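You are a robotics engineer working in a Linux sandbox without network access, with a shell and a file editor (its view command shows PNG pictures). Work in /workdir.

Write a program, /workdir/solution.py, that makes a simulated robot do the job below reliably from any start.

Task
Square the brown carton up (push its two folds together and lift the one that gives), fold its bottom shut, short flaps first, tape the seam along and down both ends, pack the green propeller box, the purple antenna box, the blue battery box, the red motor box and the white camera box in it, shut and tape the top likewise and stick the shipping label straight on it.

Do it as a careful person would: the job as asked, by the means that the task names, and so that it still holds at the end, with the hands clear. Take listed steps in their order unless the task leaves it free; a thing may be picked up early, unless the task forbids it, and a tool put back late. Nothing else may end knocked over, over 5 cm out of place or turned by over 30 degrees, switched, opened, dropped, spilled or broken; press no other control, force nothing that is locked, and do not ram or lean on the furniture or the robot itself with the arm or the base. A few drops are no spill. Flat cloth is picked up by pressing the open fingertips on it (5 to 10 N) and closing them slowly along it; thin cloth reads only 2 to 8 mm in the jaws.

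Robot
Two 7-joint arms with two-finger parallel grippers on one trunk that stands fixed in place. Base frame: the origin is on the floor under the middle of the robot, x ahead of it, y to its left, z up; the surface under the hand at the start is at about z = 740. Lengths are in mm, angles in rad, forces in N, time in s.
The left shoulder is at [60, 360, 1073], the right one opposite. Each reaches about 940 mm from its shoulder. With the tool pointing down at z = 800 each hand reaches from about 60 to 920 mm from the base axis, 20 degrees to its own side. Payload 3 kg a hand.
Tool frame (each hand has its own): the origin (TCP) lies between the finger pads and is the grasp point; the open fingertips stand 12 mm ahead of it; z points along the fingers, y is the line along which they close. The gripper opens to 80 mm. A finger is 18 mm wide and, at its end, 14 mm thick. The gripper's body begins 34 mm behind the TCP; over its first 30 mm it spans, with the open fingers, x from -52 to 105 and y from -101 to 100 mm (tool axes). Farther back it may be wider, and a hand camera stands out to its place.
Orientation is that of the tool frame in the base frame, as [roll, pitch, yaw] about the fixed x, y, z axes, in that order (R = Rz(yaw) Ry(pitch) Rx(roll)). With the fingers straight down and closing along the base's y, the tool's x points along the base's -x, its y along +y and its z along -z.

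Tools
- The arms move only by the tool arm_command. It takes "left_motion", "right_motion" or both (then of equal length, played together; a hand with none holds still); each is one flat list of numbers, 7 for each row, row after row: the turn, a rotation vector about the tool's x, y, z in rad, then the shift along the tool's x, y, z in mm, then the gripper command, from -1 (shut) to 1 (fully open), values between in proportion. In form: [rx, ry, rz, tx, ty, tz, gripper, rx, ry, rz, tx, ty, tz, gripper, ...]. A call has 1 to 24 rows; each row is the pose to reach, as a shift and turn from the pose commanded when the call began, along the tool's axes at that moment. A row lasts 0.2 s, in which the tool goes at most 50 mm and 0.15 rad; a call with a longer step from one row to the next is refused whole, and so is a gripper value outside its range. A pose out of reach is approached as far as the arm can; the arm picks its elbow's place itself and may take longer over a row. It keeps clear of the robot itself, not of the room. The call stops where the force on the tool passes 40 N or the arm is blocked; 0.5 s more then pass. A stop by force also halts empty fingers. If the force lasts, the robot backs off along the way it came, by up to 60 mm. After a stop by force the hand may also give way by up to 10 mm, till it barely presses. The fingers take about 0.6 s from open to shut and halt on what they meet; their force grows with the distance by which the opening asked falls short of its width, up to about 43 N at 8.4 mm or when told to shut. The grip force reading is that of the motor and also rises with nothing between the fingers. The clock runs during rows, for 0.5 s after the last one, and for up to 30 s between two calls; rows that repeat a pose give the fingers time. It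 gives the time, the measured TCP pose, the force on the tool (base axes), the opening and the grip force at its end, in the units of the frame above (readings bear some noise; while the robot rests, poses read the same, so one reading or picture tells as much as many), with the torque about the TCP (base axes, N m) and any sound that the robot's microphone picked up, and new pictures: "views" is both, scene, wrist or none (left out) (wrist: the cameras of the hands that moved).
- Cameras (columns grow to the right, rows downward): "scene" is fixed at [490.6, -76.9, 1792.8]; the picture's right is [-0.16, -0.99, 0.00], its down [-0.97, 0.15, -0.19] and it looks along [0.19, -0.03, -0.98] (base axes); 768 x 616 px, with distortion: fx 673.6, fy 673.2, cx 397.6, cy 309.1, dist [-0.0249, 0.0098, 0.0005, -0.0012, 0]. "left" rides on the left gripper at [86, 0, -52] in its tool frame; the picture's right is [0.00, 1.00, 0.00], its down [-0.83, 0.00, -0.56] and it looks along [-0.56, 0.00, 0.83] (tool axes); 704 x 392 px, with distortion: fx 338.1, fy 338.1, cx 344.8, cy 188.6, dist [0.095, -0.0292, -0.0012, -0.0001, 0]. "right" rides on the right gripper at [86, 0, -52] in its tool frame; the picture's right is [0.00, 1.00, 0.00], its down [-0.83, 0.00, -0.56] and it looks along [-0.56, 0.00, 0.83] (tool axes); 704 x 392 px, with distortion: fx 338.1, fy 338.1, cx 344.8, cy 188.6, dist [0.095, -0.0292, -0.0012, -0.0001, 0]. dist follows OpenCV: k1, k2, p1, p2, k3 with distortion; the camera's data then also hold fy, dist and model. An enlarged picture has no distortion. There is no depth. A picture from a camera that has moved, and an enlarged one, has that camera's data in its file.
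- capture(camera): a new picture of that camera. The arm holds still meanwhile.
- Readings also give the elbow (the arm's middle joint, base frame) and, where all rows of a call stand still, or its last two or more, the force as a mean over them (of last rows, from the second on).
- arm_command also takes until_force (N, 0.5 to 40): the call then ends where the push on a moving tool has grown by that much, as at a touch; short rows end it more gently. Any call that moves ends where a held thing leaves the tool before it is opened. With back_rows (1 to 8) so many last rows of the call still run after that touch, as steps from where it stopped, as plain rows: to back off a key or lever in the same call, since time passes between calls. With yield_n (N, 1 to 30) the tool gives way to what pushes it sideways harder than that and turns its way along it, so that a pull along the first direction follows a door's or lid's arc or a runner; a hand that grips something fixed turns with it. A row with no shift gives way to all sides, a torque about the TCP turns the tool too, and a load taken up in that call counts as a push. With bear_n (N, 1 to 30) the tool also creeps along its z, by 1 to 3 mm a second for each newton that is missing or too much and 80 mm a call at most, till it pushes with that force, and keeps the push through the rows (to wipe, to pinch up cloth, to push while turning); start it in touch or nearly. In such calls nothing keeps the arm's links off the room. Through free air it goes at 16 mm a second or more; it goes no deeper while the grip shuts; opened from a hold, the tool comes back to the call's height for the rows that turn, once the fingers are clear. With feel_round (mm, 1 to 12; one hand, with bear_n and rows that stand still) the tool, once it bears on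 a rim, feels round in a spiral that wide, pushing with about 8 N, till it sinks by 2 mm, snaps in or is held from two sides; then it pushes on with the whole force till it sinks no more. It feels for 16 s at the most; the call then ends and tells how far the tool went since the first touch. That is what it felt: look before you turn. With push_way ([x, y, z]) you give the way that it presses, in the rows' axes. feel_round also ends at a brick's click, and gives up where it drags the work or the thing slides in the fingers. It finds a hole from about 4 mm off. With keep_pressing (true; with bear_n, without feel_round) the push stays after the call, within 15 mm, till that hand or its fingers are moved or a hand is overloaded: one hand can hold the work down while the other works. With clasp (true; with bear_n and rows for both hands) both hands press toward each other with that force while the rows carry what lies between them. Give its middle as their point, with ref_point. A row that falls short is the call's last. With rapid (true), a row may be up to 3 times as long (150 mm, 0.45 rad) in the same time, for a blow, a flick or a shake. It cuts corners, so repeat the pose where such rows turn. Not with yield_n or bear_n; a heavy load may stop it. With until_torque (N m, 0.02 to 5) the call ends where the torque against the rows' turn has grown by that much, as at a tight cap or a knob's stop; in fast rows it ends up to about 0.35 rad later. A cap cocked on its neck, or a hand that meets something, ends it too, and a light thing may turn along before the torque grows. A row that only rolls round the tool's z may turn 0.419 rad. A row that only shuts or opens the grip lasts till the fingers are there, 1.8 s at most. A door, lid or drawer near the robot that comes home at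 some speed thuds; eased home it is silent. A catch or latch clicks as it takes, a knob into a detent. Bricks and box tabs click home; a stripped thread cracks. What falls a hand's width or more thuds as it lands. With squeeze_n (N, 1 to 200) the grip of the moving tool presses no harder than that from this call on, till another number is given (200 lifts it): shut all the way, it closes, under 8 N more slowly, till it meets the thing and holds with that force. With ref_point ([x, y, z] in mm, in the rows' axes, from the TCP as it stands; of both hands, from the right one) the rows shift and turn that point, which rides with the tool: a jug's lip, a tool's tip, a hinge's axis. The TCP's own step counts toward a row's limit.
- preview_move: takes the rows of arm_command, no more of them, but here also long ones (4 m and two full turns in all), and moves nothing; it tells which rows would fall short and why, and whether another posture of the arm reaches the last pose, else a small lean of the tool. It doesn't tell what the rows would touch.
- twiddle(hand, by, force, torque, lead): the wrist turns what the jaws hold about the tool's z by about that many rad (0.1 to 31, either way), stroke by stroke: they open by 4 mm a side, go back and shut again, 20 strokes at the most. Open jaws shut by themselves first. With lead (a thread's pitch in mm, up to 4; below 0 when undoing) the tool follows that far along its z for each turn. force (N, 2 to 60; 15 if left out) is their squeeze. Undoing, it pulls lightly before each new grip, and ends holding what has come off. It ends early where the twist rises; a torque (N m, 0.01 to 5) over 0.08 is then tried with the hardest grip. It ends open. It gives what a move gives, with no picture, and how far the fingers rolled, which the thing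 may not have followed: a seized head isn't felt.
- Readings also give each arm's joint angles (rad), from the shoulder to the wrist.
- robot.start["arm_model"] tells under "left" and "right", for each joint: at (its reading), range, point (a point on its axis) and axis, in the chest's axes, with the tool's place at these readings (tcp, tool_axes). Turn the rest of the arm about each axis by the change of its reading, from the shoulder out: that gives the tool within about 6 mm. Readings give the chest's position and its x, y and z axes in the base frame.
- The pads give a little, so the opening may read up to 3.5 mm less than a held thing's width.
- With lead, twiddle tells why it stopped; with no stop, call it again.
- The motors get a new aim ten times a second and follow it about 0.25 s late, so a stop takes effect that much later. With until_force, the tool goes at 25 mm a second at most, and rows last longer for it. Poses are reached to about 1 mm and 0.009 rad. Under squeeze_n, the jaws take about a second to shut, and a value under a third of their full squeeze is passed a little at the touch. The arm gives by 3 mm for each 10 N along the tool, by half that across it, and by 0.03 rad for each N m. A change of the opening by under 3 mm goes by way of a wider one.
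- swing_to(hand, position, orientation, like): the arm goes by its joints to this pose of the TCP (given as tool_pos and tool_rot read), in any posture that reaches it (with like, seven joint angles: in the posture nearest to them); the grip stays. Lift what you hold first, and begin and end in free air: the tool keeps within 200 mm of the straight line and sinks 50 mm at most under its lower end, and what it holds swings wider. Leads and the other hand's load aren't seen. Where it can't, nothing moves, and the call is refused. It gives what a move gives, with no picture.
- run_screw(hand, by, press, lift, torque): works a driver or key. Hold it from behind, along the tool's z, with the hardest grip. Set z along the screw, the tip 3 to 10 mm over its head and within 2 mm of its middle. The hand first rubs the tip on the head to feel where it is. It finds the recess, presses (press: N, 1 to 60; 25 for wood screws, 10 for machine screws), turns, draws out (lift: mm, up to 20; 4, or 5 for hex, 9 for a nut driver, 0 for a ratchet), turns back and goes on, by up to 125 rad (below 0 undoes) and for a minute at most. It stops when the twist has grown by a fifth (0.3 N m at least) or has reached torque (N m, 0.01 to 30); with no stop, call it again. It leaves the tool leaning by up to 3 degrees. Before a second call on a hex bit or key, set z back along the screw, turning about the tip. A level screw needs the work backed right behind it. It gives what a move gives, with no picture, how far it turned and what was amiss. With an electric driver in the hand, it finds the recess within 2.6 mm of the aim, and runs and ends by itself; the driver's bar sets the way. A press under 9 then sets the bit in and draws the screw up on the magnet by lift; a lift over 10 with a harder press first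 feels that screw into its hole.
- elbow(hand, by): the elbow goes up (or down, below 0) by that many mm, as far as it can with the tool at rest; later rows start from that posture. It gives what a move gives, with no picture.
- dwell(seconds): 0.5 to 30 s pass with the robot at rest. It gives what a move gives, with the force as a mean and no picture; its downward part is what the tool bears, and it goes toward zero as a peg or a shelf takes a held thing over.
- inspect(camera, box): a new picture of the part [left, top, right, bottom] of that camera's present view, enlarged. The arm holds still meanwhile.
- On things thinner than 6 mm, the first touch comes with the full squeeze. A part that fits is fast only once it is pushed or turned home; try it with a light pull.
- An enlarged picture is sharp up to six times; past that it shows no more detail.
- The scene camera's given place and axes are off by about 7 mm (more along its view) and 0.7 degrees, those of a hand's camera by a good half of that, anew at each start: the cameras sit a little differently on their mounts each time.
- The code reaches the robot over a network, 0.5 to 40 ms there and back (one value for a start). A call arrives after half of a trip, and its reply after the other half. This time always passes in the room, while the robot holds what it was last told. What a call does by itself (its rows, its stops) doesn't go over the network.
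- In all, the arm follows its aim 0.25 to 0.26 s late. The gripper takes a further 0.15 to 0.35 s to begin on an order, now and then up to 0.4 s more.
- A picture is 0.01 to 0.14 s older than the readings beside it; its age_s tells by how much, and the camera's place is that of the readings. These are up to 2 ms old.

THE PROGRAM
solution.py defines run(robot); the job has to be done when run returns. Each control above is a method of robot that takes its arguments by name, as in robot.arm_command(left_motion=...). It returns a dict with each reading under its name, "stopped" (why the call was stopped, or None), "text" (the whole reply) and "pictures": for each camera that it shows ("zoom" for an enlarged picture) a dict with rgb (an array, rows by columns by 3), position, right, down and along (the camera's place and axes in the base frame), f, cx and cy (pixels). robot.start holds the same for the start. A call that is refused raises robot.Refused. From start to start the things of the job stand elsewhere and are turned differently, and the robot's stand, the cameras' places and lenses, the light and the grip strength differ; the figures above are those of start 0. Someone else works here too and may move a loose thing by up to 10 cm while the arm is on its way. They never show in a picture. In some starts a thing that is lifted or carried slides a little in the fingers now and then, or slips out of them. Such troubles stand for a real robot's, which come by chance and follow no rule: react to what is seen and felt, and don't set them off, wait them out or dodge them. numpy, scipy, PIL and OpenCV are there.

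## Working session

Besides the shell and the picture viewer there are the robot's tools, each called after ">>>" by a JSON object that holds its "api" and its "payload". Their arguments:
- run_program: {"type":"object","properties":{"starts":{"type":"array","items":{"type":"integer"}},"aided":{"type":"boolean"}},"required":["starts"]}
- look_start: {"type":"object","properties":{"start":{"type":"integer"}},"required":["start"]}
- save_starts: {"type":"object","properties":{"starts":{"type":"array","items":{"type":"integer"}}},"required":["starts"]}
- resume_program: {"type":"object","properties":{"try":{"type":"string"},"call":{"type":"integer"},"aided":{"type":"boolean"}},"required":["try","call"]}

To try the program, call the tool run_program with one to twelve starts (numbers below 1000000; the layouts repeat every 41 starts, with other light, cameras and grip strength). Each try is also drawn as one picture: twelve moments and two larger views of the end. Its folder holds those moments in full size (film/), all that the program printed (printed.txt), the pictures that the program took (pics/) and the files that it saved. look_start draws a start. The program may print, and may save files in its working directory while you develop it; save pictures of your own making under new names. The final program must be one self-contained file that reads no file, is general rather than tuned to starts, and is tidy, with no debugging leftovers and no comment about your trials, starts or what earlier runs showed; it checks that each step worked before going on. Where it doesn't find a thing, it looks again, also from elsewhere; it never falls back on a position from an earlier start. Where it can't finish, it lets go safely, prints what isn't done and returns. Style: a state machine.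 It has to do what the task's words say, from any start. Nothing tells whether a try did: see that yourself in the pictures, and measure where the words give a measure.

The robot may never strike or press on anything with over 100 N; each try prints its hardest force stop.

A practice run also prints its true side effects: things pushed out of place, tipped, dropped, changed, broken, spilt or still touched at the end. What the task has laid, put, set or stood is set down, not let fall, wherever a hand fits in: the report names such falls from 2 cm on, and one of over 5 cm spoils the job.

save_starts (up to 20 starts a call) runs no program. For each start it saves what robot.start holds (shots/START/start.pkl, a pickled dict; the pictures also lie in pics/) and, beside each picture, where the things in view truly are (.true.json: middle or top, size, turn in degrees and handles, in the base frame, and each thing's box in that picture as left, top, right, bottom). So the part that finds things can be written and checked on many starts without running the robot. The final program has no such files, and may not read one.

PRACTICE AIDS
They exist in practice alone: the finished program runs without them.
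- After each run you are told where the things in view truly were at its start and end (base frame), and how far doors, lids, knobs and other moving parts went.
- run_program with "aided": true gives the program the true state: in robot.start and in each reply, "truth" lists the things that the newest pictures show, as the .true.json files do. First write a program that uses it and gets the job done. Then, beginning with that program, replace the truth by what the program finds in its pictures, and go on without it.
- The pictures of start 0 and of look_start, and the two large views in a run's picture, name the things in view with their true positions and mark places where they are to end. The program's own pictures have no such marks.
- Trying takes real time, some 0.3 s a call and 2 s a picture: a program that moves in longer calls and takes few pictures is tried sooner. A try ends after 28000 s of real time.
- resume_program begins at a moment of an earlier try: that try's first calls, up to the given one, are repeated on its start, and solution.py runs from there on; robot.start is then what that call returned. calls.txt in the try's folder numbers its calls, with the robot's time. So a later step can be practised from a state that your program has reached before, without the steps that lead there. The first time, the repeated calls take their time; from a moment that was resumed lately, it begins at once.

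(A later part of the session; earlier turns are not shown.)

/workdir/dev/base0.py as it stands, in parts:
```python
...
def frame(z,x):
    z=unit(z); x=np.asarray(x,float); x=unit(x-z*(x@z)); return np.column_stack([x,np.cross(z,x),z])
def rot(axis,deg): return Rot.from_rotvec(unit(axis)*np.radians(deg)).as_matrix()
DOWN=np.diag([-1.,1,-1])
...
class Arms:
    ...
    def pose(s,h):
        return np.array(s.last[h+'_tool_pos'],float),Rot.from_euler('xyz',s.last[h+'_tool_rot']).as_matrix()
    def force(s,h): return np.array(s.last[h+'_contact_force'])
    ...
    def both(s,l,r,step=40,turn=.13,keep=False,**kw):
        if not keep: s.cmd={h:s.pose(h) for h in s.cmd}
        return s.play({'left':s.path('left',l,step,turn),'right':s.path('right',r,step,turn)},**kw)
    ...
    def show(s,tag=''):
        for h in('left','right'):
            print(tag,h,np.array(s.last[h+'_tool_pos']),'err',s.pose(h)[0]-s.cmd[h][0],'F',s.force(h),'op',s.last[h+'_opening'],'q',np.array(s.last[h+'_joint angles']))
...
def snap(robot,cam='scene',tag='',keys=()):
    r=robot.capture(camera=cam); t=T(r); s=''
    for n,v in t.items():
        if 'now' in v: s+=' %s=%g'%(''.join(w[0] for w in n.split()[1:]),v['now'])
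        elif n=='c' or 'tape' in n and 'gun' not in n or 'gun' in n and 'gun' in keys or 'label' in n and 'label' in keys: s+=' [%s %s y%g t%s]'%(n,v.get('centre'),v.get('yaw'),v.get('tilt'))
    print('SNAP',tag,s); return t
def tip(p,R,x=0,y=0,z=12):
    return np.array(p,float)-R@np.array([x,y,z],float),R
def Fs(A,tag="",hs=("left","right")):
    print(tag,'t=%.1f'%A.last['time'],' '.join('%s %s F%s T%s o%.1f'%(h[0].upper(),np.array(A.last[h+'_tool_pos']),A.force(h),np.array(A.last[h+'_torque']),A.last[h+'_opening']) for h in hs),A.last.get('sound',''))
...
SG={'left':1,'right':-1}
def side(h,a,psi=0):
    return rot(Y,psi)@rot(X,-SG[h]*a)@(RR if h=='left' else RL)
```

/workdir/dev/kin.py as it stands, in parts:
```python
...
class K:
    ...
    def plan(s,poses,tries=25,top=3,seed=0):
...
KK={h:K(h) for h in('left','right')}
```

```bash
cd /workdir; cat > dev/k3.py <<'E'
exec(open('/workdir/dev/kin.py').read())
def lean(az,a,cam):
    # hand leans toward azimuth az by a; cam=+1 camera outward, -1 inward
    o=np.array([np.cos(np.radians(az)),np.sin(np.radians(az)),0]); z=-Z*np.cos(np.radians(a))-o*np.sin(np.radians(a))
    return frame(z,cam*o+(-cam)*Z*1e-6),o
for cx,cy in ((460,-190),(630,-290),(480,-90),(630,-90)):
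  for w in (0,30):
    for h,az in (('left',w),('right',w+180)):
        R,o=lean(az,25,1)
        P=[tip(np.array([cx,cy,z])+o*d,R) for d,z in ((150,830),(120,880),(90,955),(40,920),(40,850))]
        print(cx,cy,w,h,end=''); KK[h].plan(P,tries=10,top=1)
E
time python3 dev/k3.py
```

```text
460 -190 0 left  none
460 -190 0 right  margin 0.11 elbowz 1322 wristz 998 [-0.56 -0.59  1.88  2.92  2.01  0.14 -0.61] -> [ 0.23 -0.18  0.54  2.56  2.65 -0.47 -1.94] -> [ 0.29  0.18  0.53  2.75  1.37 -0.41 -0.61]
460 -190 30 left  margin 0.82 elbowz 1203 wristz 1050 [ 0.62  0.91  0.01  1.28  0.42  1.18 -2.19] -> [ 0.68  0.65  0.03  1.39  0.41  1.27 -2.07] -> [ 0.73  0.74  0.07  1.52  0.44  1.04 -2.09]
460 -190 30 right  none
630 -290 0 left  none
630 -290 0 right  margin 0.36 elbowz 1335 wristz 1033 [-1.23  0.44  1.17  2.63 -1.96  0.35  1.72] -> [-1.81  0.39  1.84  2.61 -1.14  0.4   1.  ] -> [-0.78  0.43  0.77  2.37 -1.54  0.24  1.36]
630 -290 30 left  none
630 -290 30 right  margin 0.41 elbowz 1352 wristz 1045 [ 0.08  0.17  0.02  2.59  1.66  0.17 -2.06] -> [ 0.08 -0.11 -0.01  2.62  0.67  0.3  -1.06] -> [ 0.07  0.29  0.12  2.4   1.17  0.12 -1.49]
480 -90 0 left  margin 0.44 elbowz 1082 wristz 1059 [ 0.57  1.29  0.07  0.55  0.18  1.66 -2.56] -> [ 0.59  0.78  0.08  1.15  0.2   1.57 -2.52] -> [ 0.61  0.75  0.11  1.48  0.21  1.26 -2.54]
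480 -90 0 right  margin 0.27 elbowz 1183 wristz 991 [-0.43 -1.14  1.86  2.76  1.68  0.63 -0.03] -> [-0.46 -1.1   1.42  2.72  1.23  0.77 -0.01] -> [-0.88 -0.96  1.86  2.56  1.55  0.49 -0.26]
480 -90 30 left  margin 0.95 elbowz 1239 wristz 1054 [ 0.53  0.78 -0.03  1.49  0.43  1.15 -2.35] -> [ 0.58  0.51 -0.01  1.62  0.41  1.25 -2.23] -> [ 0.63  0.6   0.03  1.76  0.46  1.01 -2.26]
480 -90 30 right  margin 0.13 elbowz 1235 wristz 1013 [-0.58 -0.98  1.75  2.91  2.09  0.71 -1.16] -> [-0.47 -0.93  1.27  2.81  1.45  0.74 -0.87] -> [-0.99 -0.76  1.83  2.59  1.83  0.52 -1.19]
630 -90 0 left  none
630 -90 0 right  margin 0.59 elbowz 1259 wristz 993 [-1.2  -0.78  2.07  2.44  1.48  0.28 -0.34] -> [-1.06 -0.73  1.67  2.38  1.01  0.51 -0.09] -> [-1.52 -0.81  2.13  2.2   1.24  0.34 -0.28]
630 -90 30 left  none
630 -90 30 right  margin 0.54 elbowz 1287 wristz 1024 [-1.4  -0.63  2.01  2.5   1.85  0.46 -1.47] -> [-1.15 -0.48  1.64  2.43  1.18  0.48 -0.95] -> [-1.66 -0.69  2.17  2.2   1.53  0.45 -1.18]
real	0m13.789s
user	0m13.230s
sys	0m0.232s
```

```bash
cd /workdir; cat > dev/e4.py <<'E'
def run(robot):
    A=Arms(robot); Fs(A)
    c=np.array([456.,-198.5,917.]); W=rot(Z,3.8)
    def P(h,th,r,off=0,up=0,y0=5,a=42):
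        s=SG[h]; t=np.radians(th)
        d=np.array([-s*np.sin(t),0,np.cos(t)]); n=np.array([s*np.cos(t),0,np.sin(t)])
        return tip(c+W@(X*s*75+Y*s*y0+Z*up+d*r+n*(3.6+off)),W@side(h,a),-9,54)+(80,)
    def to(seq,**kw):
        A.both([P('left',*q) for q in seq],[P('right',*q) for q in seq],**kw); Fs(A,str(seq[-1])); t=snap(robot); return t
    A.both([(A.pose('left')[0]+[0,0,90],None)],[(A.pose('right')[0]+[0,0,90],None)])
    to([(0,60,30,60,60),(0,60,25,40)])
    to([(0,60,15)]); A.show()
    to([(0,60,10)])
    for th in (10,20,35,50,70,85,90):
        t=to([(th-d,np.interp(th,[0,50,90],[60,58,50])) for d in (8,4,0)],keep=True,step=15)
        r=robot.dwell(seconds=2); print('   mean',np.array(r['left_contact_force']),np.array(r['right_contact_force']),t.get('c back bottom flap',{}).get('centre'),t.get('c back bottom flap',{}).get('pivot'))
        if A.last['stopped']: break
    to([(70,50),(50,55),(30,58),(10,60,5),(0,60,20,40,60)],keep=True,step=15)
    robot.dwell(seconds=10); snap(robot)
E
cat dev/base0.py dev/e4.py > solution.py
```

```text
(no output)
```

>>> {"api": "resume_program", "payload": {"try": "runs/019_start21", "call": 89, "aided": true}}

```text
start 21: the program ran to its end; ended at 207 s after 20 calls; force stops 2, the hardest at 50 N; side effects: order back bottom is still touched; order front bottom is still touched; picture: runs/020_start21/film.png
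truly, at the start (base frame, mm): brown carton middle [638.0, -160.0, 742.0], turned -90.0 degrees; green propeller box middle [617.0, 77.0, 752.0], turned 122.0 degrees; brown carton inside top [593.0, -160.0, 818.0], turned -90.0 degrees; purple antenna box middle [625.0, 169.0, 753.0], turned 80.0 degrees; blue battery box middle [382.0, 27.0, 756.0], turned -137.0 degrees; red motor box middle [518.0, 18.0, 757.0], turned -85.0 degrees; white camera box middle [620.0, -10.0, 756.0], turned -17.0 degrees; shipping label middle [775.0, 52.0, 815.0], turned -67.0 degrees; brown carton back wall middle [639.0, -310.0, 751.0], turned to 178.0 degrees (shut 90.0, open 0.0); brown carton back bottom flap middle [550.0, -310.0, 751.0], turned to 0.0 degrees (shut 90.0, open 0.0); brown carton back top flap middle [728.0, -309.0, 751.0], turned to 0.0 degrees (shut 90.0, open 0.0); folded orange t-shirt middle [635.0, 353.0, 792.0], turned -90.0 degrees; brown carton front bottom flap middle [549.0, -160.0, 742.0], turned to 0.0 degrees (shut 90.0, open 0.0); brown carton left wall middle [638.0, -130.0, 748.0], turned to 2.0 degrees (shut 90.0, open 0.0); red tape gun middle [625.0, -505.0, 769.0], turned 19.0 degrees; brown carton left bottom flap middle [553.0, -130.0, 748.0], turned to 0.0 degrees (shut 90.0, open 0.0)
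truly, at the end (base frame, mm): brown carton middle [388.0, -208.0, 866.0], turned -79.0 degrees; green propeller box middle [617.0, 77.0, 752.0], turned 122.0 degrees; brown carton inside top [463.0, -194.0, 911.0], turned -79.0 degrees; purple antenna box middle [625.0, 169.0, 753.0], turned 80.0 degrees; blue battery box middle [382.0, 27.0, 756.0], turned -137.0 degrees; red motor box middle [518.0, 18.0, 757.0], turned -85.0 degrees; white camera box middle [620.0, -10.0, 756.0], turned -17.0 degrees; shipping label middle [775.0, 52.0, 815.0], turned -67.0 degrees; brown carton front bottom flap middle [390.0, -207.0, 955.0], turned to 3.7 degrees (shut 90.0, open 0.0); brown carton back bottom flap middle [536.0, -180.0, 955.0], turned to 3.9 degrees (shut 90.0, open 0.0); brown carton back wall middle [539.0, -180.0, 866.0], turned to 90.2 degrees (shut 90.0, open 0.0); brown carton right bottom flap middle [478.0, -270.0, 938.0], turned to 50.0 degrees (shut 90.0, open 0.0); brown carton left bottom flap middle [449.0, -116.0, 939.0], turned to 47.4 degrees (shut 90.0, open 0.0); brown carton right wall middle [483.0, -299.0, 866.0], turned to 89.8 degrees (shut 90.0, open 0.0); brown carton left wall middle [444.0, -89.0, 866.0], turned to 89.8 degrees (shut 90.0, open 0.0); brown carton front top flap middle [388.0, -208.0, 778.0], turned to -0.4 degrees (shut 90.0, open 0.0)
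truly, parts that move: brown carton back wall turns from 90 (shut) to 0 (open) degrees: 178 at the start, 89.9 to 178 on the way, 90.2 at the end; brown carton back bottom flap turns from 90 (shut) to 0 (open) degrees: 0 at the start, 0 to 4 on the way, 3.9 at the end; brown carton back top flap turns from 90 (shut) to 0 (open) degrees: 0 at the start, 0 to 1.2 on the way, 0.8 at the end; brown carton front bottom flap turns from 90 (shut) to 0 (open) degrees: 0 at the start, 0 to 4.1 on the way, 3.7 at the end; brown carton left wall turns from 90 (shut) to 0 (open) degrees: 2 at the start, 2 to 90.1 on the way, 89.8 at the end; brown carton left bottom flap turns from 90 (shut) to 0 (open) degrees: 0 at the start, 0 to 85.9 on the way, 47.4 at the end; brown carton right bottom flap turns from 90 (shut) to 0 (open) degrees: -0 at the start, -0 to 90.9 on the way, 50 at the end; brown carton right wall turns from 90 (shut) to 0 (open) degrees: 90.1 at the start, 89.6 to 90.1 on the way, 89.8 at the end
 ftf=1.1
(0, 60, 15) t=182.6 L [ 601.6 -184.   991.4] F[ 0.3 -0.5 -0.2] T[0.03 0.02 0.  ] o80.1 R [ 312.  -214.8  991.2] F[-0.3 -0.2 -1.4] T[ 0.01 -0.03  0.01] o79.9 
SNAP   [c [379.0, -203.0, 866.0] y-86 t90] fbf=0.4 bbf=0.4 bw=90.4 rbf=50.1 lbf=47.2 rw=89.6 lw=89.6 ftf=1.1 btf=0.4
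 left [ 601.6 -184.   991.4] err [-1.26 -1.61 -0.54] F [ 0.3 -0.5 -0.2] op 80.1 q [0.51 0.59 0.28 1.63 0.76 0.52 1.75]
 right [ 312.  -214.8  991.2] err [ 2.86 -0.19 -0.74] F [-0.3 -0.2 -1.4] op 79.9 q [-0.78 -1.16  0.87  2.98  1.36  1.77  0.82]
(0, 60, 10) t=184.1 L [ 597.3 -183.4  993.4] F[0.3 0.3 0. ] T[0.02 0.01 0.03] o80.1 R [ 314.1 -216.2  991.5] F[-0.2  0.1  1.2] T[ 0.   -0.01 -0.02] o79.9 
SNAP   [c [379.0, -203.0, 866.0] y-86 t90] bbf=0.4 fbf=0.4 bw=90.4 rbf=50.1 lbf=47.2 rw=89.6 lw=89.6 ftf=1.1 btf=0.4
(10, np.float64(59.6)) t=185.3 L [ 584.3 -179.   994.8] F[15.5  2.3  1.3] T[ 0.08 -0.05  0.02] o77.3 R [ 330.6 -215.8  990.5] F[-16.5  -3.1   2.8] T[-0.06 -0.28 -0.26] o77.2 
SNAP   [c [383.0, -205.0, 866.0] y-84 t90] bbf=4 fbf=3.9 bw=90.1 lbf=47.3 rbf=50.1 rw=89.8 lw=89.8 ftf=-0.2 btf=0.9
   mean [15.1  3.2  1. ] [-14.8  -1.8   4. ] [533.0, -189.0, 955.0] [536.0, -189.0, 917.0]
(20, np.float64(59.2)) t=189.1 L [ 583.8 -171.7  995.6] F[34.8  3.9  2.1] T[ 0.2  -0.17  0.21] o74.1 R [ 337.9 -216.3  989.4] F[-35.6  -5.7  12.7] T[-0.29 -0.89 -0.59] o73.8 
SNAP   [c [387.0, -206.0, 866.0] y-81 t90] fbf=4.1 bbf=4 bw=90.1 lbf=47.4 rbf=50.1 rw=89.9 lw=89.9 ftf=-1.3 btf=1.2
   mean [33.9  6.1  1.9] [-35.6  -4.5  12.3] [536.0, -182.0, 955.0] [539.0, -182.0, 917.0]
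STOP stopped in row 2 (right hand): the force on the tool passed its limit at 50
(35, np.float64(58.6)) t=192.5 L [ 587.2 -168.6  995.9] F[ 6.7  2.7 -0.8] T[ 0.02 -0.07  0.05] o79.0 R [ 338.4 -217.   989.3] F[-6.8 -1.3  1.6] T[-0.04 -0.11 -0.14] o72.4 
SNAP   [c [386.0, -207.0, 867.0] y-80 t90] fbf=3.9 bbf=3.9 bw=90.1 rbf=50 lbf=47.6 rw=89.9 lw=89.9 ftf=-1 btf=0.6
   mean [ 5.3  1.9 -0.1] [-7.1 -2.3  2.1] [535.0, -181.0, 956.0] [537.0, -180.0, 918.0]
STOP stopped in row 3 (right hand): the force on the tool passed its limit at 45
(0, 60, 20, 40, 60) t=196.1 L [ 589.9 -167.   995.6] F[2.3 0.7 1.2] T[-0.05  0.02  0.  ] o79.7 R [ 340.8 -217.9  988.2] F[-0.7 -0.1 -0.7] T[-0.05 -0.01  0.04] o70.4 
SNAP   [c [388.0, -208.0, 866.0] y-79 t90] fbf=3.7 bbf=3.9 bw=90.2 rbf=50 lbf=47.4 rw=89.8 lw=89.8 ftf=-0.5 btf=0.8
SNAP   [c [388.0, -208.0, 866.0] y-79 t90] fbf=3.7 bbf=3.9 bw=90.2 rbf=50 lbf=47.4 rw=89.8 lw=89.8 ftf=-0.4 btf=0.8
```

```bash
cd /workdir; cat runs/020_start21/printed.txt | cut -c1-190; tail -1 runs/020_start21/calls.txt
```

```text
 t=177.7 L [446.1 -23.3 971.3] F[-0.3 -0.6  0.1] T[-0.02 -0.01 -0.02] o6.8 R [ 466.6 -375.6  968.9] F[-0.4  0.1 -0.7] T[-0.02 -0.02  0.  ] o7.0 
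(0, 60, 25, 40) t=181.6 L [ 615.7 -181.8 1032.6] F[ 0.5 -1.2 -0.3] T[-0.01  0.    0.02] o80.1 R [ 295.9 -212.8 1035. ] F[ 0.  -0.4  0.5] T[0.   0.   0.02] o79.9 
SNAP   [c [379.0, -203.0, 866.0] y-86 t90] bbf=0.4 fbf=0.4 bw=90.4 lbf=47.2 rbf=50.1 lw=89.6 rw=89.6 btf=0.4 ftf=1.1
(0, 60, 15) t=182.6 L [ 601.6 -184.   991.4] F[ 0.3 -0.5 -0.2] T[0.03 0.02 0.  ] o80.1 R [ 312.  -214.8  991.2] F[-0.3 -0.2 -1.4] T[ 0.01 -0.03  0.01] o79.9 
SNAP   [c [379.0, -203.0, 866.0] y-86 t90] fbf=0.4 bbf=0.4 bw=90.4 rbf=50.1 lbf=47.2 rw=89.6 lw=89.6 ftf=1.1 btf=0.4
 left [ 601.6 -184.   991.4] err [-1.26 -1.61 -0.54] F [ 0.3 -0.5 -0.2] op 80.1 q [0.51 0.59 0.28 1.63 0.76 0.52 1.75]
 right [ 312.  -214.8  991.2] err [ 2.86 -0.19 -0.74] F [-0.3 -0.2 -1.4] op 79.9 q [-0.78 -1.16  0.87  2.98  1.36  1.77  0.82]
(0, 60, 10) t=184.1 L [ 597.3 -183.4  993.4] F[0.3 0.3 0. ] T[0.02 0.01 0.03] o80.1 R [ 314.1 -216.2  991.5] F[-0.2  0.1  1.2] T[ 0.   -0.01 -0.02] o79.9 
SNAP   [c [379.0, -203.0, 866.0] y-86 t90] bbf=0.4 fbf=0.4 bw=90.4 rbf=50.1 lbf=47.2 rw=89.6 lw=89.6 ftf=1.1 btf=0.4
(10, np.float64(59.6)) t=185.3 L [ 584.3 -179.   994.8] F[15.5  2.3  1.3] T[ 0.08 -0.05  0.02] o77.3 R [ 330.6 -215.8  990.5] F[-16.5  -3.1   2.8] T[-0.06 -0.28 -0.26] o77.2 
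SNAP   [c [383.0, -205.0, 866.0] y-84 t90] bbf=4 fbf=3.9 bw=90.1 lbf=47.3 rbf=50.1 rw=89.8 lw=89.8 ftf=-0.2 btf=0.9
   mean [15.1  3.2  1. ] [-14.8  -1.8   4. ] [533.0, -189.0, 955.0] [536.0, -189.0, 917.0]
(20, np.float64(59.2)) t=189.1 L [ 583.8 -171.7  995.6] F[34.8  3.9  2.1] T[ 0.2  -0.17  0.21] o74.1 R [ 337.9 -216.3  989.4] F[-35.6  -5.7  12.7] T[-0.29 -0.89 -0.59] o73.8 
SNAP   [c [387.0, -206.0, 866.0] y-81 t90] fbf=4.1 bbf=4 bw=90.1 lbf=47.4 rbf=50.1 rw=89.9 lw=89.9 ftf=-1.3 btf=1.2
   mean [33.9  6.1  1.9] [-35.6  -4.5  12.3] [536.0, -182.0, 955.0] [539.0, -182.0, 917.0]
STOP stopped in row 2 (right hand): the force on the tool passed its limit at 50
(35, np.float64(58.6)) t=192.5 L [ 587.2 -168.6  995.9] F[ 6.7  2.7 -0.8] T[ 0.02 -0.07  0.05] o79.0 R [ 338.4 -217.   989.3] F[-6.8 -1.3  1.6] T[-0.04 -0.11 -0.14] o72.4 
SNAP   [c [386.0, -207.0, 867.0] y-80 t90] fbf=3.9 bbf=3.9 bw=90.1 rbf=50 lbf=47.6 rw=89.9 lw=89.9 ftf=-1 btf=0.6
   mean [ 5.3  1.9 -0.1] [-7.1 -2.3  2.1] [535.0, -181.0, 956.0] [537.0, -180.0, 918.0]
STOP stopped in row 3 (right hand): the force on the tool passed its limit at 45
(0, 60, 20, 40, 60) t=196.1 L [ 589.9 -167.   995.6] F[2.3 0.7 1.2] T[-0.05  0.02  0.  ] o79.7 R [ 340.8 -217.9  988.2] F[-0.7 -0.1 -0.7] T[-0.05 -0.01  0.04] o70.4 
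SNAP   [c [388.0, -208.0, 866.0] y-79 t90] fbf=3.7 bbf=3.9 bw=90.2 rbf=50 lbf=47.4 rw=89.8 lw=89.8 ftf=-0.5 btf=0.8
SNAP   [c [388.0, -208.0, 866.0] y-79 t90] fbf=3.7 bbf=3.9 bw=90.2 rbf=50 lbf=47.4 rw=89.8 lw=89.8 ftf=-0.4 btf=0.8
109 206.7 s capture
```

```bash
cd /workdir; cat > dev/e5.py <<'E'
def turn(A,c0,W0,c1,W1,z0,z1):
    # c0: contact centre at start, c1: at end
    def P(h,c,gap,psi,W,op=60):
        return tip(c+W@Y*SG[h]*(108.6+gap),W@side(h,68,psi),9)+(op,)
    def to(seq,**kw): A.both([P('left',*q) for q in seq],[P('right',*q) for q in seq],**kw)
    A.both([(A.pose('left')[0]+[0,20,150],None)],[(A.pose('right')[0]+[0,-20,100],None)])
    to([(c0+[0,0,150],50,-45,W0),(c0,30,-45,W0)])
    to([(c0,20,-45,W0)])
    to([(c0,-4,-45,W0)],step=6,keep=True); Fs(A,'clasp')
    up=np.array([0,0,70.]); sl=Slerp([0,1],Rot.from_matrix([W0,W1]))
    to([(c0+up+(c1-c0)*t,-4,-45+90*t,sl(t).as_matrix()) for t in np.linspace(0,1,14)]+[(c1+[0,0,10],-4,45,W1)],keep=True)
    to([(c1,-4,45,W1)],keep=True,step=4); Fs(A,'down')
    to([(c1,20,45,W1),(c1+[0,0,150],80,45,W1)],keep=True,step=20)
def shorts(A,c,W,depth):
    def P(h,i,z):
        s=SG[h]
        return tip(c+W@np.array([0,s*(106.8-i),z]),W@rot(X,-15*s)@DOWN,0,-s*40)+(80,)
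    def to(seq,**kw):
        A.both([P('left',*q) for q in seq],[P('right',*q) for q in seq],**kw); Fs(A,str(seq[-1])); return snap(A.r)
    to([(-60,120),(-40,45)]); A.show()
    to([(-25,45)])
    to([(0,42),(20,32),(29,15),(29,0)],keep=True,step=12); A.show()
    for z in range(-10,-depth-1,-5): to([(29,z)],keep=True,step=6)
    to([(29,20),(20,100),(-60,120)],keep=True,step=20)
def run(robot):
    A=Arms(robot); Fs(A)
    turn(A,np.array([459,-196.5,860.]),rot(Z,3),np.array([520+41,-196.5,865.5]),np.eye(3),0,0)
    t=snap(robot)
    c=(np.array(t['c left wall']['centre'])+t['c right wall']['centre'])/2; c[2]=913; W=rot(Z,t['c']['yaw']+90); print(c)
    shorts(A,c,W,30)
E
cat dev/base0.py dev/e5.py > solution.py
```

```text
(no output)
```

>>> {"api": "resume_program", "payload": {"try": "runs/017_start21", "call": 42, "aided": true}}

```text
start 21: the program ran to its end; ended at 148 s after 26 calls; force stops 0; side effects: none; picture: runs/021_start21/film.png
truly, at the start (base frame, mm): brown carton middle [638.0, -160.0, 742.0], turned -90.0 degrees; green propeller box middle [617.0, 77.0, 752.0], turned 122.0 degrees; brown carton inside top [593.0, -160.0, 818.0], turned -90.0 degrees; purple antenna box middle [625.0, 169.0, 753.0], turned 80.0 degrees; blue battery box middle [382.0, 27.0, 756.0], turned -137.0 degrees; red motor box middle [518.0, 18.0, 757.0], turned -85.0 degrees; white camera box middle [620.0, -10.0, 756.0], turned -17.0 degrees; shipping label middle [775.0, 52.0, 815.0], turned -67.0 degrees; brown carton back wall middle [639.0, -310.0, 751.0], turned to 178.0 degrees (shut 90.0, open 0.0); brown carton back bottom flap middle [550.0, -310.0, 751.0], turned to 0.0 degrees (shut 90.0, open 0.0); brown carton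 back top flap middle [728.0, -309.0, 751.0], turned to 0.0 degrees (shut 90.0, open 0.0); folded orange t-shirt middle [635.0, 353.0, 792.0], turned -90.0 degrees; brown carton front bottom flap middle [549.0, -160.0, 742.0], turned to 0.0 degrees (shut 90.0, open 0.0); brown carton left wall middle [638.0, -130.0, 748.0], turned to 2.0 degrees (shut 90.0, open 0.0); red tape gun middle [625.0, -505.0, 769.0], turned 19.0 degrees; brown carton left bottom flap middle [553.0, -130.0, 748.0], turned to 0.0 degrees (shut 90.0, open 0.0)
truly, at the end (base frame, mm): brown carton middle [443.0, -193.0, 866.0], turned -90.0 degrees; brown carton inside top [519.0, -193.0, 911.0], turned -90.0 degrees; blue battery box middle [382.0, 27.0, 756.0], turned -137.0 degrees; white camera box middle [620.0, -10.0, 756.0], turned -17.0 degrees; shipping label middle [775.0, 52.0, 815.0], turned -67.0 degrees; brown carton right bottom flap middle [520.0, -264.0, 925.0], turned to 72.7 degrees (shut 90.0, open 0.0); brown carton left bottom flap middle [519.0, -122.0, 928.0], turned to 67.9 degrees (shut 90.0, open 0.0); brown carton right wall middle [520.0, -300.0, 866.0], turned to 89.5 degrees (shut 90.0, open 0.0); brown carton left wall middle [519.0, -87.0, 866.0], turned to 89.5 degrees (shut 90.0, open 0.0); brown carton back bottom flap middle [596.0, -194.0, 955.0], turned to 0.4 degrees (shut 90.0, open 0.0); brown carton front bottom flap middle [443.0, -193.0, 955.0], turned to 0.4 degrees (shut 90.0, open 0.0); brown carton right top flap middle [519.0, -300.0, 782.0], turned to -0.0 degrees (shut 90.0, open 0.0); brown carton left top flap middle [519.0, -87.0, 782.0], turned to 0.0 degrees (shut 90.0, open 0.0); brown carton back wall middle [596.0, -194.0, 866.0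], turned to 90.5 degrees (shut 90.0, open 0.0); red tape gun middle [625.0, -505.0, 769.0], turned 19.0 degrees; brown carton back top flap middle [596.0, -194.0, 778.0], turned to 0.6 degrees (shut 90.0, open 0.0)
truly, parts that move: brown carton back wall turns from 90 (shut) to 0 (open) degrees: 178 at the start, 90.5 to 178 on the way, 90.5 at the end; brown carton back bottom flap turns from 90 (shut) to 0 (open) degrees: 0 at the start, 0 to 0.4 on the way, 0.4 at the end; brown carton back top flap turns from 90 (shut) to 0 (open) degrees: 0 at the start, 0 to 1.1 on the way, 0.6 at the end; brown carton front bottom flap turns from 90 (shut) to 0 (open) degrees: 0 at the start, 0 to 0.4 on the way, 0.4 at the end; brown carton left wall turns from 90 (shut) to 0 (open) degrees: 2 at the start, 2 to 89.5 on the way, 89.5 at the end; brown carton left bottom flap turns from 90 (shut) to 0 (open) degrees: 0 at the start, 0 to 131.1 on the way, 67.9 at the end; brown carton left top flap turns from 90 (shut) to 0 (open) degrees: 0 at the start, 0 to 0 on the way, 0 at the end; brown carton right wall turns from 90 (shut) to 0 (open) degrees: 78.9 at the start, 78.9 to 89.5 on the way, 89.5 at the end
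82.8  959.9] err [0.8  0.24 0.66] F [-0.2 -1.3 -0.8] op 80.1 q [-0.99 -0.1   0.87  2.46  0.47  0.84 -0.46]
(-25, 45) t=138.4 L [522.  -20.1 960.6] F[ 0.4  0.  -0.8] T[0.01 0.01 0.01] o80.0 R [ 519.7 -367.8  956.8] F[-0.1 -1.1 -0.1] T[ 0.06  0.   -0.03] o80.1 
SNAP   [c [444.0, -193.0, 866.0] y-90 t90] rbf=-0 lbf=0 rw=88.5 lw=88.5 rtf=-0 bbf=0.4 fbf=0.4 ltf=0 bw=91.5 btf=0.5
(29, 0) t=140.8 L [522.4 -75.5 922.2] F[-0.6 -2.1  6.2] T[-0.27  0.02 -0.04] o80.0 R [ 518.1 -313.   915.1] F[1.4 3.3 5.4] T[ 0.24 -0.01 -0.08] o80.1 
SNAP   [c [443.0, -192.0, 866.0] y-90 t90] lbf=78.6 rw=89.3 rbf=91 lw=89.3 rtf=-0 ltf=0 bbf=0.4 fbf=0.4 bw=90.7
 left [522.4 -75.5 922.2] err [ 1.9  -0.54  7.96] F [-0.6 -2.1  6.2] op 80.0 q [0.46 0.39 0.28 2.03 0.18 0.56 0.56]
 right [ 518.1 -313.   915.1] err [-2.4   1.04  0.86] F [1.4 3.3 5.4] op 80.1 q [-0.9   0.02  0.94  2.52  0.43  0.65 -0.3 ]
(29, -10) t=141.8 L [522.2 -75.5 909.4] F[ 0.1 -1.9  5.4] T[-0.21 -0.01 -0.01] o80.0 R [ 518.  -314.3  904.4] F[ 0.8 -0.2  6.1] T[ 0.28 -0.02  0.02] o80.1 
SNAP   [c [443.0, -192.0, 866.0] y-91 t90] rw=89.3 lw=89.3 lbf=101.8 rbf=112.5 rtf=-0 ltf=0 bw=90.7 bbf=0.4 fbf=0.4
(29, -15) t=142.6 L [523.1 -74.7 904.8] F[-0.9  0.   6.1] T[-0.22 -0.01 -0.03] o80.0 R [ 518.5 -313.6  899.8] F[0.1 2.2 3.8] T[ 0.22  0.02 -0.01] o80.1 
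SNAP   [c [444.0, -192.0, 866.0] y-91 t90] rw=89.3 lw=89.3 rbf=120 lbf=110.5 rtf=-0 ltf=0 bw=90.7 bbf=0.4 fbf=0.4
(29, -20) t=143.4 L [522.5 -73.9 899.7] F[ 0.  -1.2  5.6] T[-0.23 -0.04 -0.01] o80.0 R [ 517.9 -311.7  893.7] F[-0.1  1.4  4.5] T[0.18 0.02 0.04] o80.1 
SNAP   [c [443.0, -192.0, 866.0] y-90 t90] rw=89.3 lw=89.3 rbf=126.7 lbf=119.5 rtf=-0 ltf=0 bw=90.7 bbf=0.4 fbf=0.4
(29, -25) t=144.2 L [520.8 -75.1 894. ] F[-1.1 -1.3  4.4] T[-0.15 -0.03 -0.04] o80.0 R [ 517.8 -312.1  889.1] F[1.2 0.5 3.9] T[ 0.2  -0.03 -0.02] o80.1 
SNAP   [c [443.0, -192.0, 866.0] y-90 t90] rw=89.3 lw=89.3 rbf=132.9 lbf=126.2 rtf=-0 ltf=0 bw=90.7 fbf=0.4 bbf=0.4
(29, -30) t=145.0 L [520.8 -75.2 889.6] F[-1.7 -0.7  4. ] T[-0.2  -0.01 -0.07] o80.0 R [ 517.6 -313.6  883.2] F[0.9 1.9 4.4] T[ 0.15  0.03 -0.02] o80.1 
SNAP   [c [442.0, -192.0, 866.0] y-90 t90] rw=89.3 lw=89.3 rbf=140.2 lbf=131.1 rtf=-0 ltf=0 bw=90.7 fbf=0.4 bbf=0.4
(-60, 120) t=148.2 L [ 523.5   17.  1038.3] F[ 0.5 -0.3 -0.3] T[-0.03 -0.03  0.01] o80.0 R [ 519.  -403.8 1033.4] F[ 0.3 -0.2 -0.3] T[ 0.01 -0.01  0.02] o80.1 
SNAP   [c [443.0, -193.0, 866.0] y-90 t90] rbf=72.7 lbf=67.9 rw=89.5 lw=89.5 bbf=0.4 fbf=0.4 rtf=-0 ltf=0 bw=90.5
```

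```bash
cd /workdir; head -c 1500 runs/021_start21/printed.txt; tail -1 runs/021_start21/calls.txt
```

```text
 t=116.1 L [462.9 -24.4 888.7] F[-0.3 -0.6  0.1] T[-0.02 -0.01 -0.02] o50.2 R [ 458.8 -394.2  952.5] F[-0.4  0.1 -0.7] T[-0.02 -0.02  0.  ] o50.2 
clasp t=125.1 L [456.6 -72.9 859.2] F[-0.3 10.7  0. ] T[ 0.07 -0.02 -0.1 ] o60.2 R [ 467.3 -319.1  856.6] F[  0.9 -10.5   3.7] T[ 0.17  0.06 -0.06] o60.4 
down t=130.2 L [563.  -72.2 865.7] F[ 0.  11.2  1.2] T[-0.2   0.01 -0.13] o60.0 R [ 558.7 -318.3  864.5] F[ 0.2 -9.9  6. ] T[ 0.16  0.06 -0.01] o60.1 
SNAP   [c [444.0, -193.0, 866.0] y-90 t90] rbf=-0 lbf=0 rw=88.5 lw=88.5 bbf=0.4 fbf=0.4 bw=91.5 rtf=-0
[ 520.5 -194.5  913. ]
(-40, 45) t=137.6 L [518.   -8.3 957.2] F[-0.2  0.1 -0.1] T[-0.04  0.03 -0.01] o80.0 R [ 521.3 -382.8  959.9] F[-0.2 -1.3 -0.8] T[ 0.   -0.04 -0.01] o80.1 
SNAP   [c [444.0, -193.0, 866.0] y-90 t90] lbf=0 rbf=-0 lw=88.5 rw=88.5 ltf=0 rtf=-0 fbf=0.4 bbf=0.4 bw=91.5
 left [518.   -8.3 957.2] err [-2.5  -2.34 -2.04] F [-0.2  0.1 -0.1] op 80.0 q [0.37 0.21 0.27 2.18 0.27 0.62 0.43]
 right [ 521.3 -382.8  959.9] err [0.8  0.24 0.66] F [-0.2 -1.3 -0.8] op 80.1 q [-0.99 -0.1   0.87  2.46  0.47  0.84 -0.46]
(-25, 45) t=138.4 L [522.  -20.1 960.6] F[ 0.4  0.  -0.8] T[0.01 0.01 0.01] o80.0 R [ 519.7 -367.8  956.8] F[-0.1 -1.1 -0.1] T[ 0.06  0.   -0.03] o80.1 
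SNAP   [c [444.0, -193.0, 866.0] y-90 t90] rbf=-0 lbf=0 rw=88.5 lw=88.5 rtf=-0 bbf=0.4 fbf=0.4 ltf=0 bw=91.5 btf=0.5
(29, 0) t=140.8 L [522.4 -75.5 922.2] F[-0.6 -2.1  6.2] T[-0.27  0.02 -0.04] o80.0 R [ 518.1 -313.   915.1] F[1.4 3.3 5.4] T[ 0.24 -0.01 -0.08] o868 148.2 s capture
```

```bash
cd /workdir; cat > dev/e6.py <<'E'
def shorts(A,c,W):
    def P(h,i,z,roll=15):
        s=SG[h]
        return tip(c+W@np.array([0,s*(106.8-i),z]),W@rot(X,-roll*s)@DOWN,0,-s*40)+(80,)
    def to(seq,**kw):
        A.both([P('left',*q) for q in seq],[P('right',*q) for q in seq],**kw); Fs(A,str(seq[-1])); return snap(A.r)
    to([(29,60)]); to([(29,30)]); A.show()
    to([(29,-15),(24,-30,10)],keep=True,step=8)
    for i in (18,14,10,7): to([(i,-32,np.interp(i,[7,24],[2,10]))],keep=True,step=6)
    to([(20,-25,10),(29,-10),(29,20),(20,100),(-60,120)],keep=True,step=15)
def longs(A,c,W):
    def P(h,th,r,off=0,up=0,y0=5,a=42,op=50):
        s=SG[h]; t=np.radians(th)
        d=np.array([-s*np.sin(t),0,np.cos(t)]); n=np.array([s*np.cos(t),0,np.sin(t)])
        return tip(c+W@(X*s*76.8+Y*s*y0+Z*(4+up)+d*r+n*(1.8+off)),W@side(h,a),-9,op/2+14)+(op,)
    def to(seq,**kw):
        A.both([P('left',*q) for q in seq],[P('right',*q) for q in seq],**kw); Fs(A,str(seq[-1])); t=snap(A.r); return t
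    to([(0,60,30,90,90),(0,60,25,40)])
    to([(0,60,15)]); A.show()
    to([(0,60,10)])
    for th in (10,20,35,50,70,85,90):
        t=to([(th-d,np.interp(th,[0,50,90],[60,55,42])) for d in (8,4,0)],keep=True,step=15)
        if A.last['stopped'] or abs(A.force('left')[0])>12: break
    if th>60: to([(70,45),(50,55),(30,58),(10,60,5),(0,60,20,40,60)],keep=True,step=15)
    else: to([(0,60,20),(0,60,20,40,60)])
def run(robot):
    A=Arms(robot); Fs(A)
    c=np.array([519.5,-193.5,913]); W=np.eye(3)
    shorts(A,c,W)
    longs(A,c,W)
E
cat dev/base0.py dev/e6.py > solution.py
```

```text
(no output)
```

>>> {"api": "resume_program", "payload": {"try": "runs/021_start21", "call": 68, "aided": true}}

```text
start 21: the program ran to its end; ended at 177 s after 38 calls; force stops 0; side effects: none; picture: runs/022_start21/film.png
truly, at the start (base frame, mm): brown carton middle [638.0, -160.0, 742.0], turned -90.0 degrees; green propeller box middle [617.0, 77.0, 752.0], turned 122.0 degrees; brown carton inside top [593.0, -160.0, 818.0], turned -90.0 degrees; purple antenna box middle [625.0, 169.0, 753.0], turned 80.0 degrees; blue battery box middle [382.0, 27.0, 756.0], turned -137.0 degrees; red motor box middle [518.0, 18.0, 757.0], turned -85.0 degrees; white camera box middle [620.0, -10.0, 756.0], turned -17.0 degrees; shipping label middle [775.0, 52.0, 815.0], turned -67.0 degrees; brown carton back wall middle [639.0, -310.0, 751.0], turned to 178.0 degrees (shut 90.0, open 0.0); brown carton back bottom flap middle [550.0, -310.0, 751.0], turned to 0.0 degrees (shut 90.0, open 0.0); brown carton back top flap middle [728.0, -309.0, 751.0], turned to 0.0 degrees (shut 90.0, open 0.0); folded orange t-shirt middle [635.0, 353.0, 792.0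], turned -90.0 degrees; brown carton front bottom flap middle [549.0, -160.0, 742.0], turned to 0.0 degrees (shut 90.0, open 0.0); brown carton left wall middle [638.0, -130.0, 748.0], turned to 2.0 degrees (shut 90.0, open 0.0); red tape gun middle [625.0, -505.0, 769.0], turned 19.0 degrees; brown carton left bottom flap middle [553.0, -130.0, 748.0], turned to 0.0 degrees (shut 90.0, open 0.0)
truly, at the end (base frame, mm): brown carton middle [442.0, -194.0, 866.0], turned -87.0 degrees; green propeller box middle [617.0, 77.0, 752.0], turned 122.0 degrees; brown carton inside top [519.0, -190.0, 911.0], turned -87.0 degrees; blue battery box middle [382.0, 27.0, 756.0], turned -137.0 degrees; red motor box middle [518.0, 18.0, 757.0], turned -85.0 degrees; white camera box middle [620.0, -10.0, 756.0], turned -17.0 degrees; shipping label middle [775.0, 52.0, 815.0], turned -67.0 degrees; brown carton back bottom flap middle [571.0, -190.0, 946.0], turned to 41.1 degrees (shut 90.0, open 0.0); brown carton front bottom flap middle [467.0, -192.0, 946.0], turned to 40.9 degrees (shut 90.0, open 0.0); brown carton left bottom flap middle [515.0, -122.0, 915.0], turned to 87.3 degrees (shut 90.0, open 0.0); brown carton back wall middle [596.0, -189.0, 866.0], turned to 90.9 degrees (shut 90.0, open 0.0); brown carton right bottom flap middle [523.0, -260.0, 911.0], turned to 93.8 degrees (shut 90.0, open 0.0); brown carton left wall middle [514.0, -84.0, 866.0], turned to 89.1 degrees (shut 90.0, open 0.0); brown carton right wall middle [524.0, -298.0, 866.0], turned to 89.1 degrees (shut 90.0, open 0.0); brown carton back top flap middle [595.0, -189.0, 778.0], turned to 1.1 degrees (shut 90.0, open 0.0); brown carton front top flap middle [443.0, -194.0, 778.0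], turned to 0.4 degrees (shut 90.0, open 0.0)
truly, parts that move: brown carton back wall turns from 90 (shut) to 0 (open) degrees: 178 at the start, 90 to 178 on the way, 90.9 at the end; brown carton back bottom flap turns from 90 (shut) to 0 (open) degrees: 0 at the start, 0 to 81.8 on the way, 41.1 at the end; brown carton back top flap turns from 90 (shut) to 0 (open) degrees: 0 at the start, 0 to 1.1 on the way, 1.1 at the end; brown carton front bottom flap turns from 90 (shut) to 0 (open) degrees: 0 at the start, 0 to 82.2 on the way, 40.9 at the end; brown carton left wall turns from 90 (shut) to 0 (open) degrees: 2 at the start, 2 to 90 on the way, 89.1 at the end; brown carton left bottom flap turns from 90 (shut) to 0 (open) degrees: 0 at the start, 0 to 160.5 on the way, 87.3 at the end; brown carton left top flap turns from 90 (shut) to 0 (open) degrees: 0 at the start, 0 to 0 on the way, 0 at the end; brown carton right wall turns from 90 (shut) to 0 (open) degrees: 78.9 at the start, 78.9 to 90 on the way, 89.1 at the end
0.02 0.05 0.01] o50.0 R [ 390.9 -200.1  993.1] F[ 0.7  0.3 -0.2] T[ 0.01 -0.03  0.03] o50.0 
SNAP   [c [443.0, -192.0, 866.0] y-90 t90] bbf=0.4 fbf=0.4 bw=90.3 lbf=87.3 rbf=94 lw=89.7 rw=89.7 btf=0.5 ftf=0.4
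(10, np.float64(59.0)) t=167.0 L [ 627.3 -186.4  993. ] F[ 2.9 -0.7  0.5] T[ 0.01 -0.03 -0.02] o49.4 R [ 409.5 -200.   992.9] F[-2.7 -0.2  2.7] T[-0.02 -0.14 -0.02] o49.7 
SNAP   [c [442.0, -193.0, 866.0] y-88 t90] bbf=7.9 fbf=7.8 bw=91.9 lbf=87.3 rbf=93.9 rw=88.1 lw=88.1 btf=0.5
(20, np.float64(58.0)) t=168.2 L [ 618.4 -186.   991. ] F[ 5.2 -0.8  3.3] T[-0.03  0.13  0.03] o49.0 R [ 419.6 -200.3  990.2] F[-4.8  2.3  5.9] T[ 0.05 -0.14  0.1 ] o49.2 
SNAP   [c [442.0, -193.0, 866.0] y-88 t90] fbf=16.4 bbf=15.3 bw=91.7 lbf=87.3 rbf=93.9 rw=88.3 lw=88.3 ftf=0.7
(35, np.float64(56.5)) t=169.4 L [ 603.6 -186.   985.2] F[ 3.1 -2.   7.8] T[-0.04  0.22  0.08] o49.5 R [ 434.1 -200.   982.2] F[-2.5  1.6  6.1] T[ 0.04 -0.22  0.07] o49.3 
SNAP   [c [441.0, -193.0, 866.0] y-88 t90] fbf=32.4 bbf=30.1 bw=91.4 rbf=93.9 lbf=87.3 rw=88.6 lw=88.6 ftf=0.8
(50, np.float64(55.0)) t=170.6 L [ 593.6 -185.7  974.8] F[0.7 0.1 7.7] T[-0.02  0.3   0.  ] o50.0 R [ 445.  -200.4  972.7] F[-0.8  1.6  6.9] T[ 0.03 -0.32  0.03] o49.8 
SNAP   [c [441.0, -193.0, 866.0] y-88 t90] fbf=46.7 bbf=44.2 bw=91.2 rbf=93.9 lbf=87.7 rw=88.8 lw=88.8 ftf=0.8 btf=0.4
(70, np.float64(48.5)) t=171.8 L [ 588.7 -186.2  956.2] F[-3.   0.4  8.5] T[-0.02  0.31 -0.04] o50.4 R [ 449.  -201.5  954.8] F[ 2.3 -0.7  6.9] T[-0.01 -0.31 -0.01] o50.5 
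SNAP   [c [441.0, -193.0, 866.0] y-88 t90] bbf=62.6 fbf=64.4 bw=91.2 rbf=93.9 lbf=88.6 rw=88.8 lw=88.8 ftf=0.7 btf=0.4
(85, np.float64(43.625)) t=173.0 L [ 588.8 -187.4  942.1] F[-3.4 -0.3  7.1] T[-0.02  0.33 -0.05] o50.7 R [ 449.4 -200.7  943.1] F[4.3 0.3 7.7] T[ 0.04 -0.32 -0.01] o50.8 
SNAP   [c [442.0, -193.0, 866.0] y-88 t90] bbf=78.1 fbf=76.9 bw=91.2 rbf=93.9 lbf=89.1 rw=88.8 lw=88.8 btf=0.7 ftf=0.5
(90, np.float64(42.0)) t=174.2 L [ 589.1 -187.4  939. ] F[-5.6  1.2  6.9] T[-0.04  0.31 -0.04] o50.8 R [ 447.8 -200.9  938.5] F[ 4.9 -0.5  6.1] T[ 0.01 -0.33 -0.04] o50.8 
SNAP   [c [442.0, -193.0, 866.0] y-88 t90] bbf=81.8 fbf=82.2 bw=91.2 rbf=93.9 lbf=89.3 rw=88.8 lw=88.8 ftf=0.6 btf=0.6
(0, 60, 20, 40, 60) t=177.4 L [ 658.1 -130.2 1032.7] F[-0.1 -0.4  0.4] T[0.01 0.02 0.  ] o49.9 R [ 379.5 -256.8 1035.1] F[ 0.4  0.2 -0.6] T[ 0.    0.02 -0.01] o50.1 
SNAP   [c [442.0, -194.0, 866.0] y-87 t90] bbf=41.1 fbf=40.9 lbf=87.3 bw=90.9 rbf=93.8 lw=89.1 rw=89.1 btf=1.1 ftf=0.4
```

```bash
cd /workdir; cut -c1-170 runs/022_start21/printed.txt | head -24; tail -1 runs/022_start21/calls.txt
```

```text
 t=148.4 L [ 523.2   17.2 1038.8] F[-0.3 -0.6  0. ] T[-0.02  0.   -0.02] o80.0 R [ 519.  -403.3 1034. ] F[ 0.  -0.4  0.1] T[-0.03 -0.02 -0.02] o80.1 
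(29, 60) t=149.7 L [519.5 -74.3 971.7] F[-0.6  0.   0.2] T[0.02 0.   0.01] o80.0 R [ 520.4 -314.1  973.2] F[-0.9 -0.1  0.7] T[ 0.02 -0.01 -0.02] o80.1 
SNAP   [c [443.0, -194.0, 866.0] y-90 t90] lbf=68.4 rbf=73.2 lw=89.9 rw=89.9 fbf=0.4 bbf=0.4 bw=90.1 ltf=0 rtf=-0
(29, 30) t=150.6 L [520.3 -75.2 945.5] F[ 0.5 -0.7 -0.5] T[-0.02  0.    0.  ] o80.0 R [ 519.7 -312.9  944.1] F[ 1.   0.3 -0.6] T[0.05 0.03 0.  ] o80.1 
SNAP   [c [443.0, -194.0, 866.0] y-90 t90] lbf=68.4 rbf=73.2 rw=89.9 lw=89.9 bbf=0.4 fbf=0.4 bw=90.1 rtf=-0 ltf=0
 left [520.3 -75.2 945.5] err [ 0.8  -1.24  1.26] F [ 0.5 -0.7 -0.5] op 80.0 q [0.47 0.34 0.27 2.02 0.17 0.62 0.58]
 right [ 519.7 -312.9  944.1] err [ 0.2   0.14 -0.14] F [ 1.   0.3 -0.6] op 80.1 q [-0.95 -0.09  0.99  2.49  0.5   0.75 -0.34]
(24, -30, 10) t=152.8 L [518.8 -71.9 890.4] F[ 0.1 -0.2  3.7] T[-0.2  -0.01  0.01] o80.0 R [ 517.8 -315.6  887.8] F[-0.4  2.1  3.4] T[ 0.1  -0.01 -0.01] o80.1 
SNAP   [c [443.0, -194.0, 866.0] y-90 t90] rw=90 lw=90 rbf=141.1 lbf=138.6 rtf=-0 ltf=0 bw=90 fbf=0.4 bbf=0.4
(18, -32, np.float64(7.176470588235294)) t=153.6 L [519.1 -67.3 888.7] F[ 0.2 -4.9  1.1] T[-0.06  0.03 -0.02] o80.0 R [ 517.7 -320.9  887.2] F[ 0.1  2.6 -0.5] T[0.02 0.02
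SNAP   [c [443.0, -193.0, 866.0] y-90 t90] rw=90 lw=90 rbf=150.2 lbf=147.4 rtf=-0 ltf=0 bw=90 fbf=0.4 bbf=0.4
(14, -32, np.float64(5.294117647058823)) t=154.4 L [518.7 -63.4 891.6] F[-0.2 -4.4  1.3] T[-0.06  0.01  0.02] o80.0 R [ 517.7 -324.6  887.8] F[-0.1  3.7  0.2] T[ 0.04 -0.
SNAP   [c [443.0, -192.0, 867.0] y-90 t90] rw=90 lw=90 rbf=158.4 lbf=150.1 rtf=-0 ltf=0 bw=90 fbf=0.4 bbf=0.4
(10, -32, np.float64(3.411764705882353)) t=155.3 L [518.8 -59.2 892.5] F[ 0.4 -3.8  0.5] T[-0.04  0.01 -0.01] o80.0 R [ 517.6 -329.5  889.3] F[ 0.1  4.6 -0.2] T[ 0.04 -0.
SNAP   [c [442.0, -189.0, 868.0] y-90 t90] lw=89.9 rw=89.9 rbf=171 lbf=152.7 rtf=-0 ltf=0 bw=90.1 fbf=0.4 bbf=0.4
(7, -32, np.float64(2.0)) t=156.1 L [518.5 -56.2 892.5] F[-0.5 -5.  -0.7] T[-0.05  0.03 -0.01] o80.0 R [ 516.8 -331.2  891.3] F[-0.1  5.5 -0.6] T[ 0.04 -0.02 -0.05] o80.1
SNAP   [c [442.0, -191.0, 869.0] y-90 t90] lw=89.9 rw=89.9 rbf=172 lbf=160.5 rtf=-0 ltf=0 bw=90.1 fbf=0.4 bbf=0.4
(-60, 120) t=160.1 L [ 516.9   12.9 1036.6] F[-0.3 -0.6  0.1] T[ 0.02  0.   -0.01] o80.0 R [ 517.6 -401.8 1031.9] F[-0.5 -0.6 -0.6] T[ 0.02  0.01 -0.02] o80.1 
SNAP   [c [443.0, -192.0, 866.0] y-90 t90] lbf=87.3 rbf=94 rw=89.7 lw=89.7 fbf=0.4 bbf=0.4 rtf=-0 ltf=0 bw=90.3
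(0, 60, 25, 40) t=163.9 L [ 662.2 -188.2 1028.7] F[ 0.1 -0.1  0. ] T[ 0.   -0.01  0.  ] o50.0 R [ 378.5 -196.4 1033.9] F[0.8 0.4 0.3] T[-0.04 -0.01 -0.04] o50.0 
SNAP   [c [443.0, -192.0, 866.0] y-90 t90] bbf=0.4 fbf=0.4 bw=90.3 lbf=87.3 rbf=94 lw=89.7 rw=89.7 btf=0.5 ftf=0.4
(0, 60, 15) t=165.0 L [ 654.  -186.5  992. ] F[ 0.2 -0.5 -0.3] T[ 0.03 -0.02  0.01] o50.0 R [ 386.8 -201.4  990.4] F[-1.2 -0.2 -0.4] T[ 0.01  0.01 -0.03] o50.0 
SNAP   [c [443.0, -192.0, 866.0] y-90 t90] fbf=0.4 bbf=0.4 bw=90.3 rbf=94 lbf=87.3 rw=89.7 lw=89.7 ftf=0.4 btf=0.5
 left [ 654.  -186.5  992. ] err [1.9  0.66 0.06] F [ 0.2 -0.5 -0.3] op 50.0 q [0.53 0.73 0.2  1.38 0.7  0.7  1.74]
106 177.5 s capture
```

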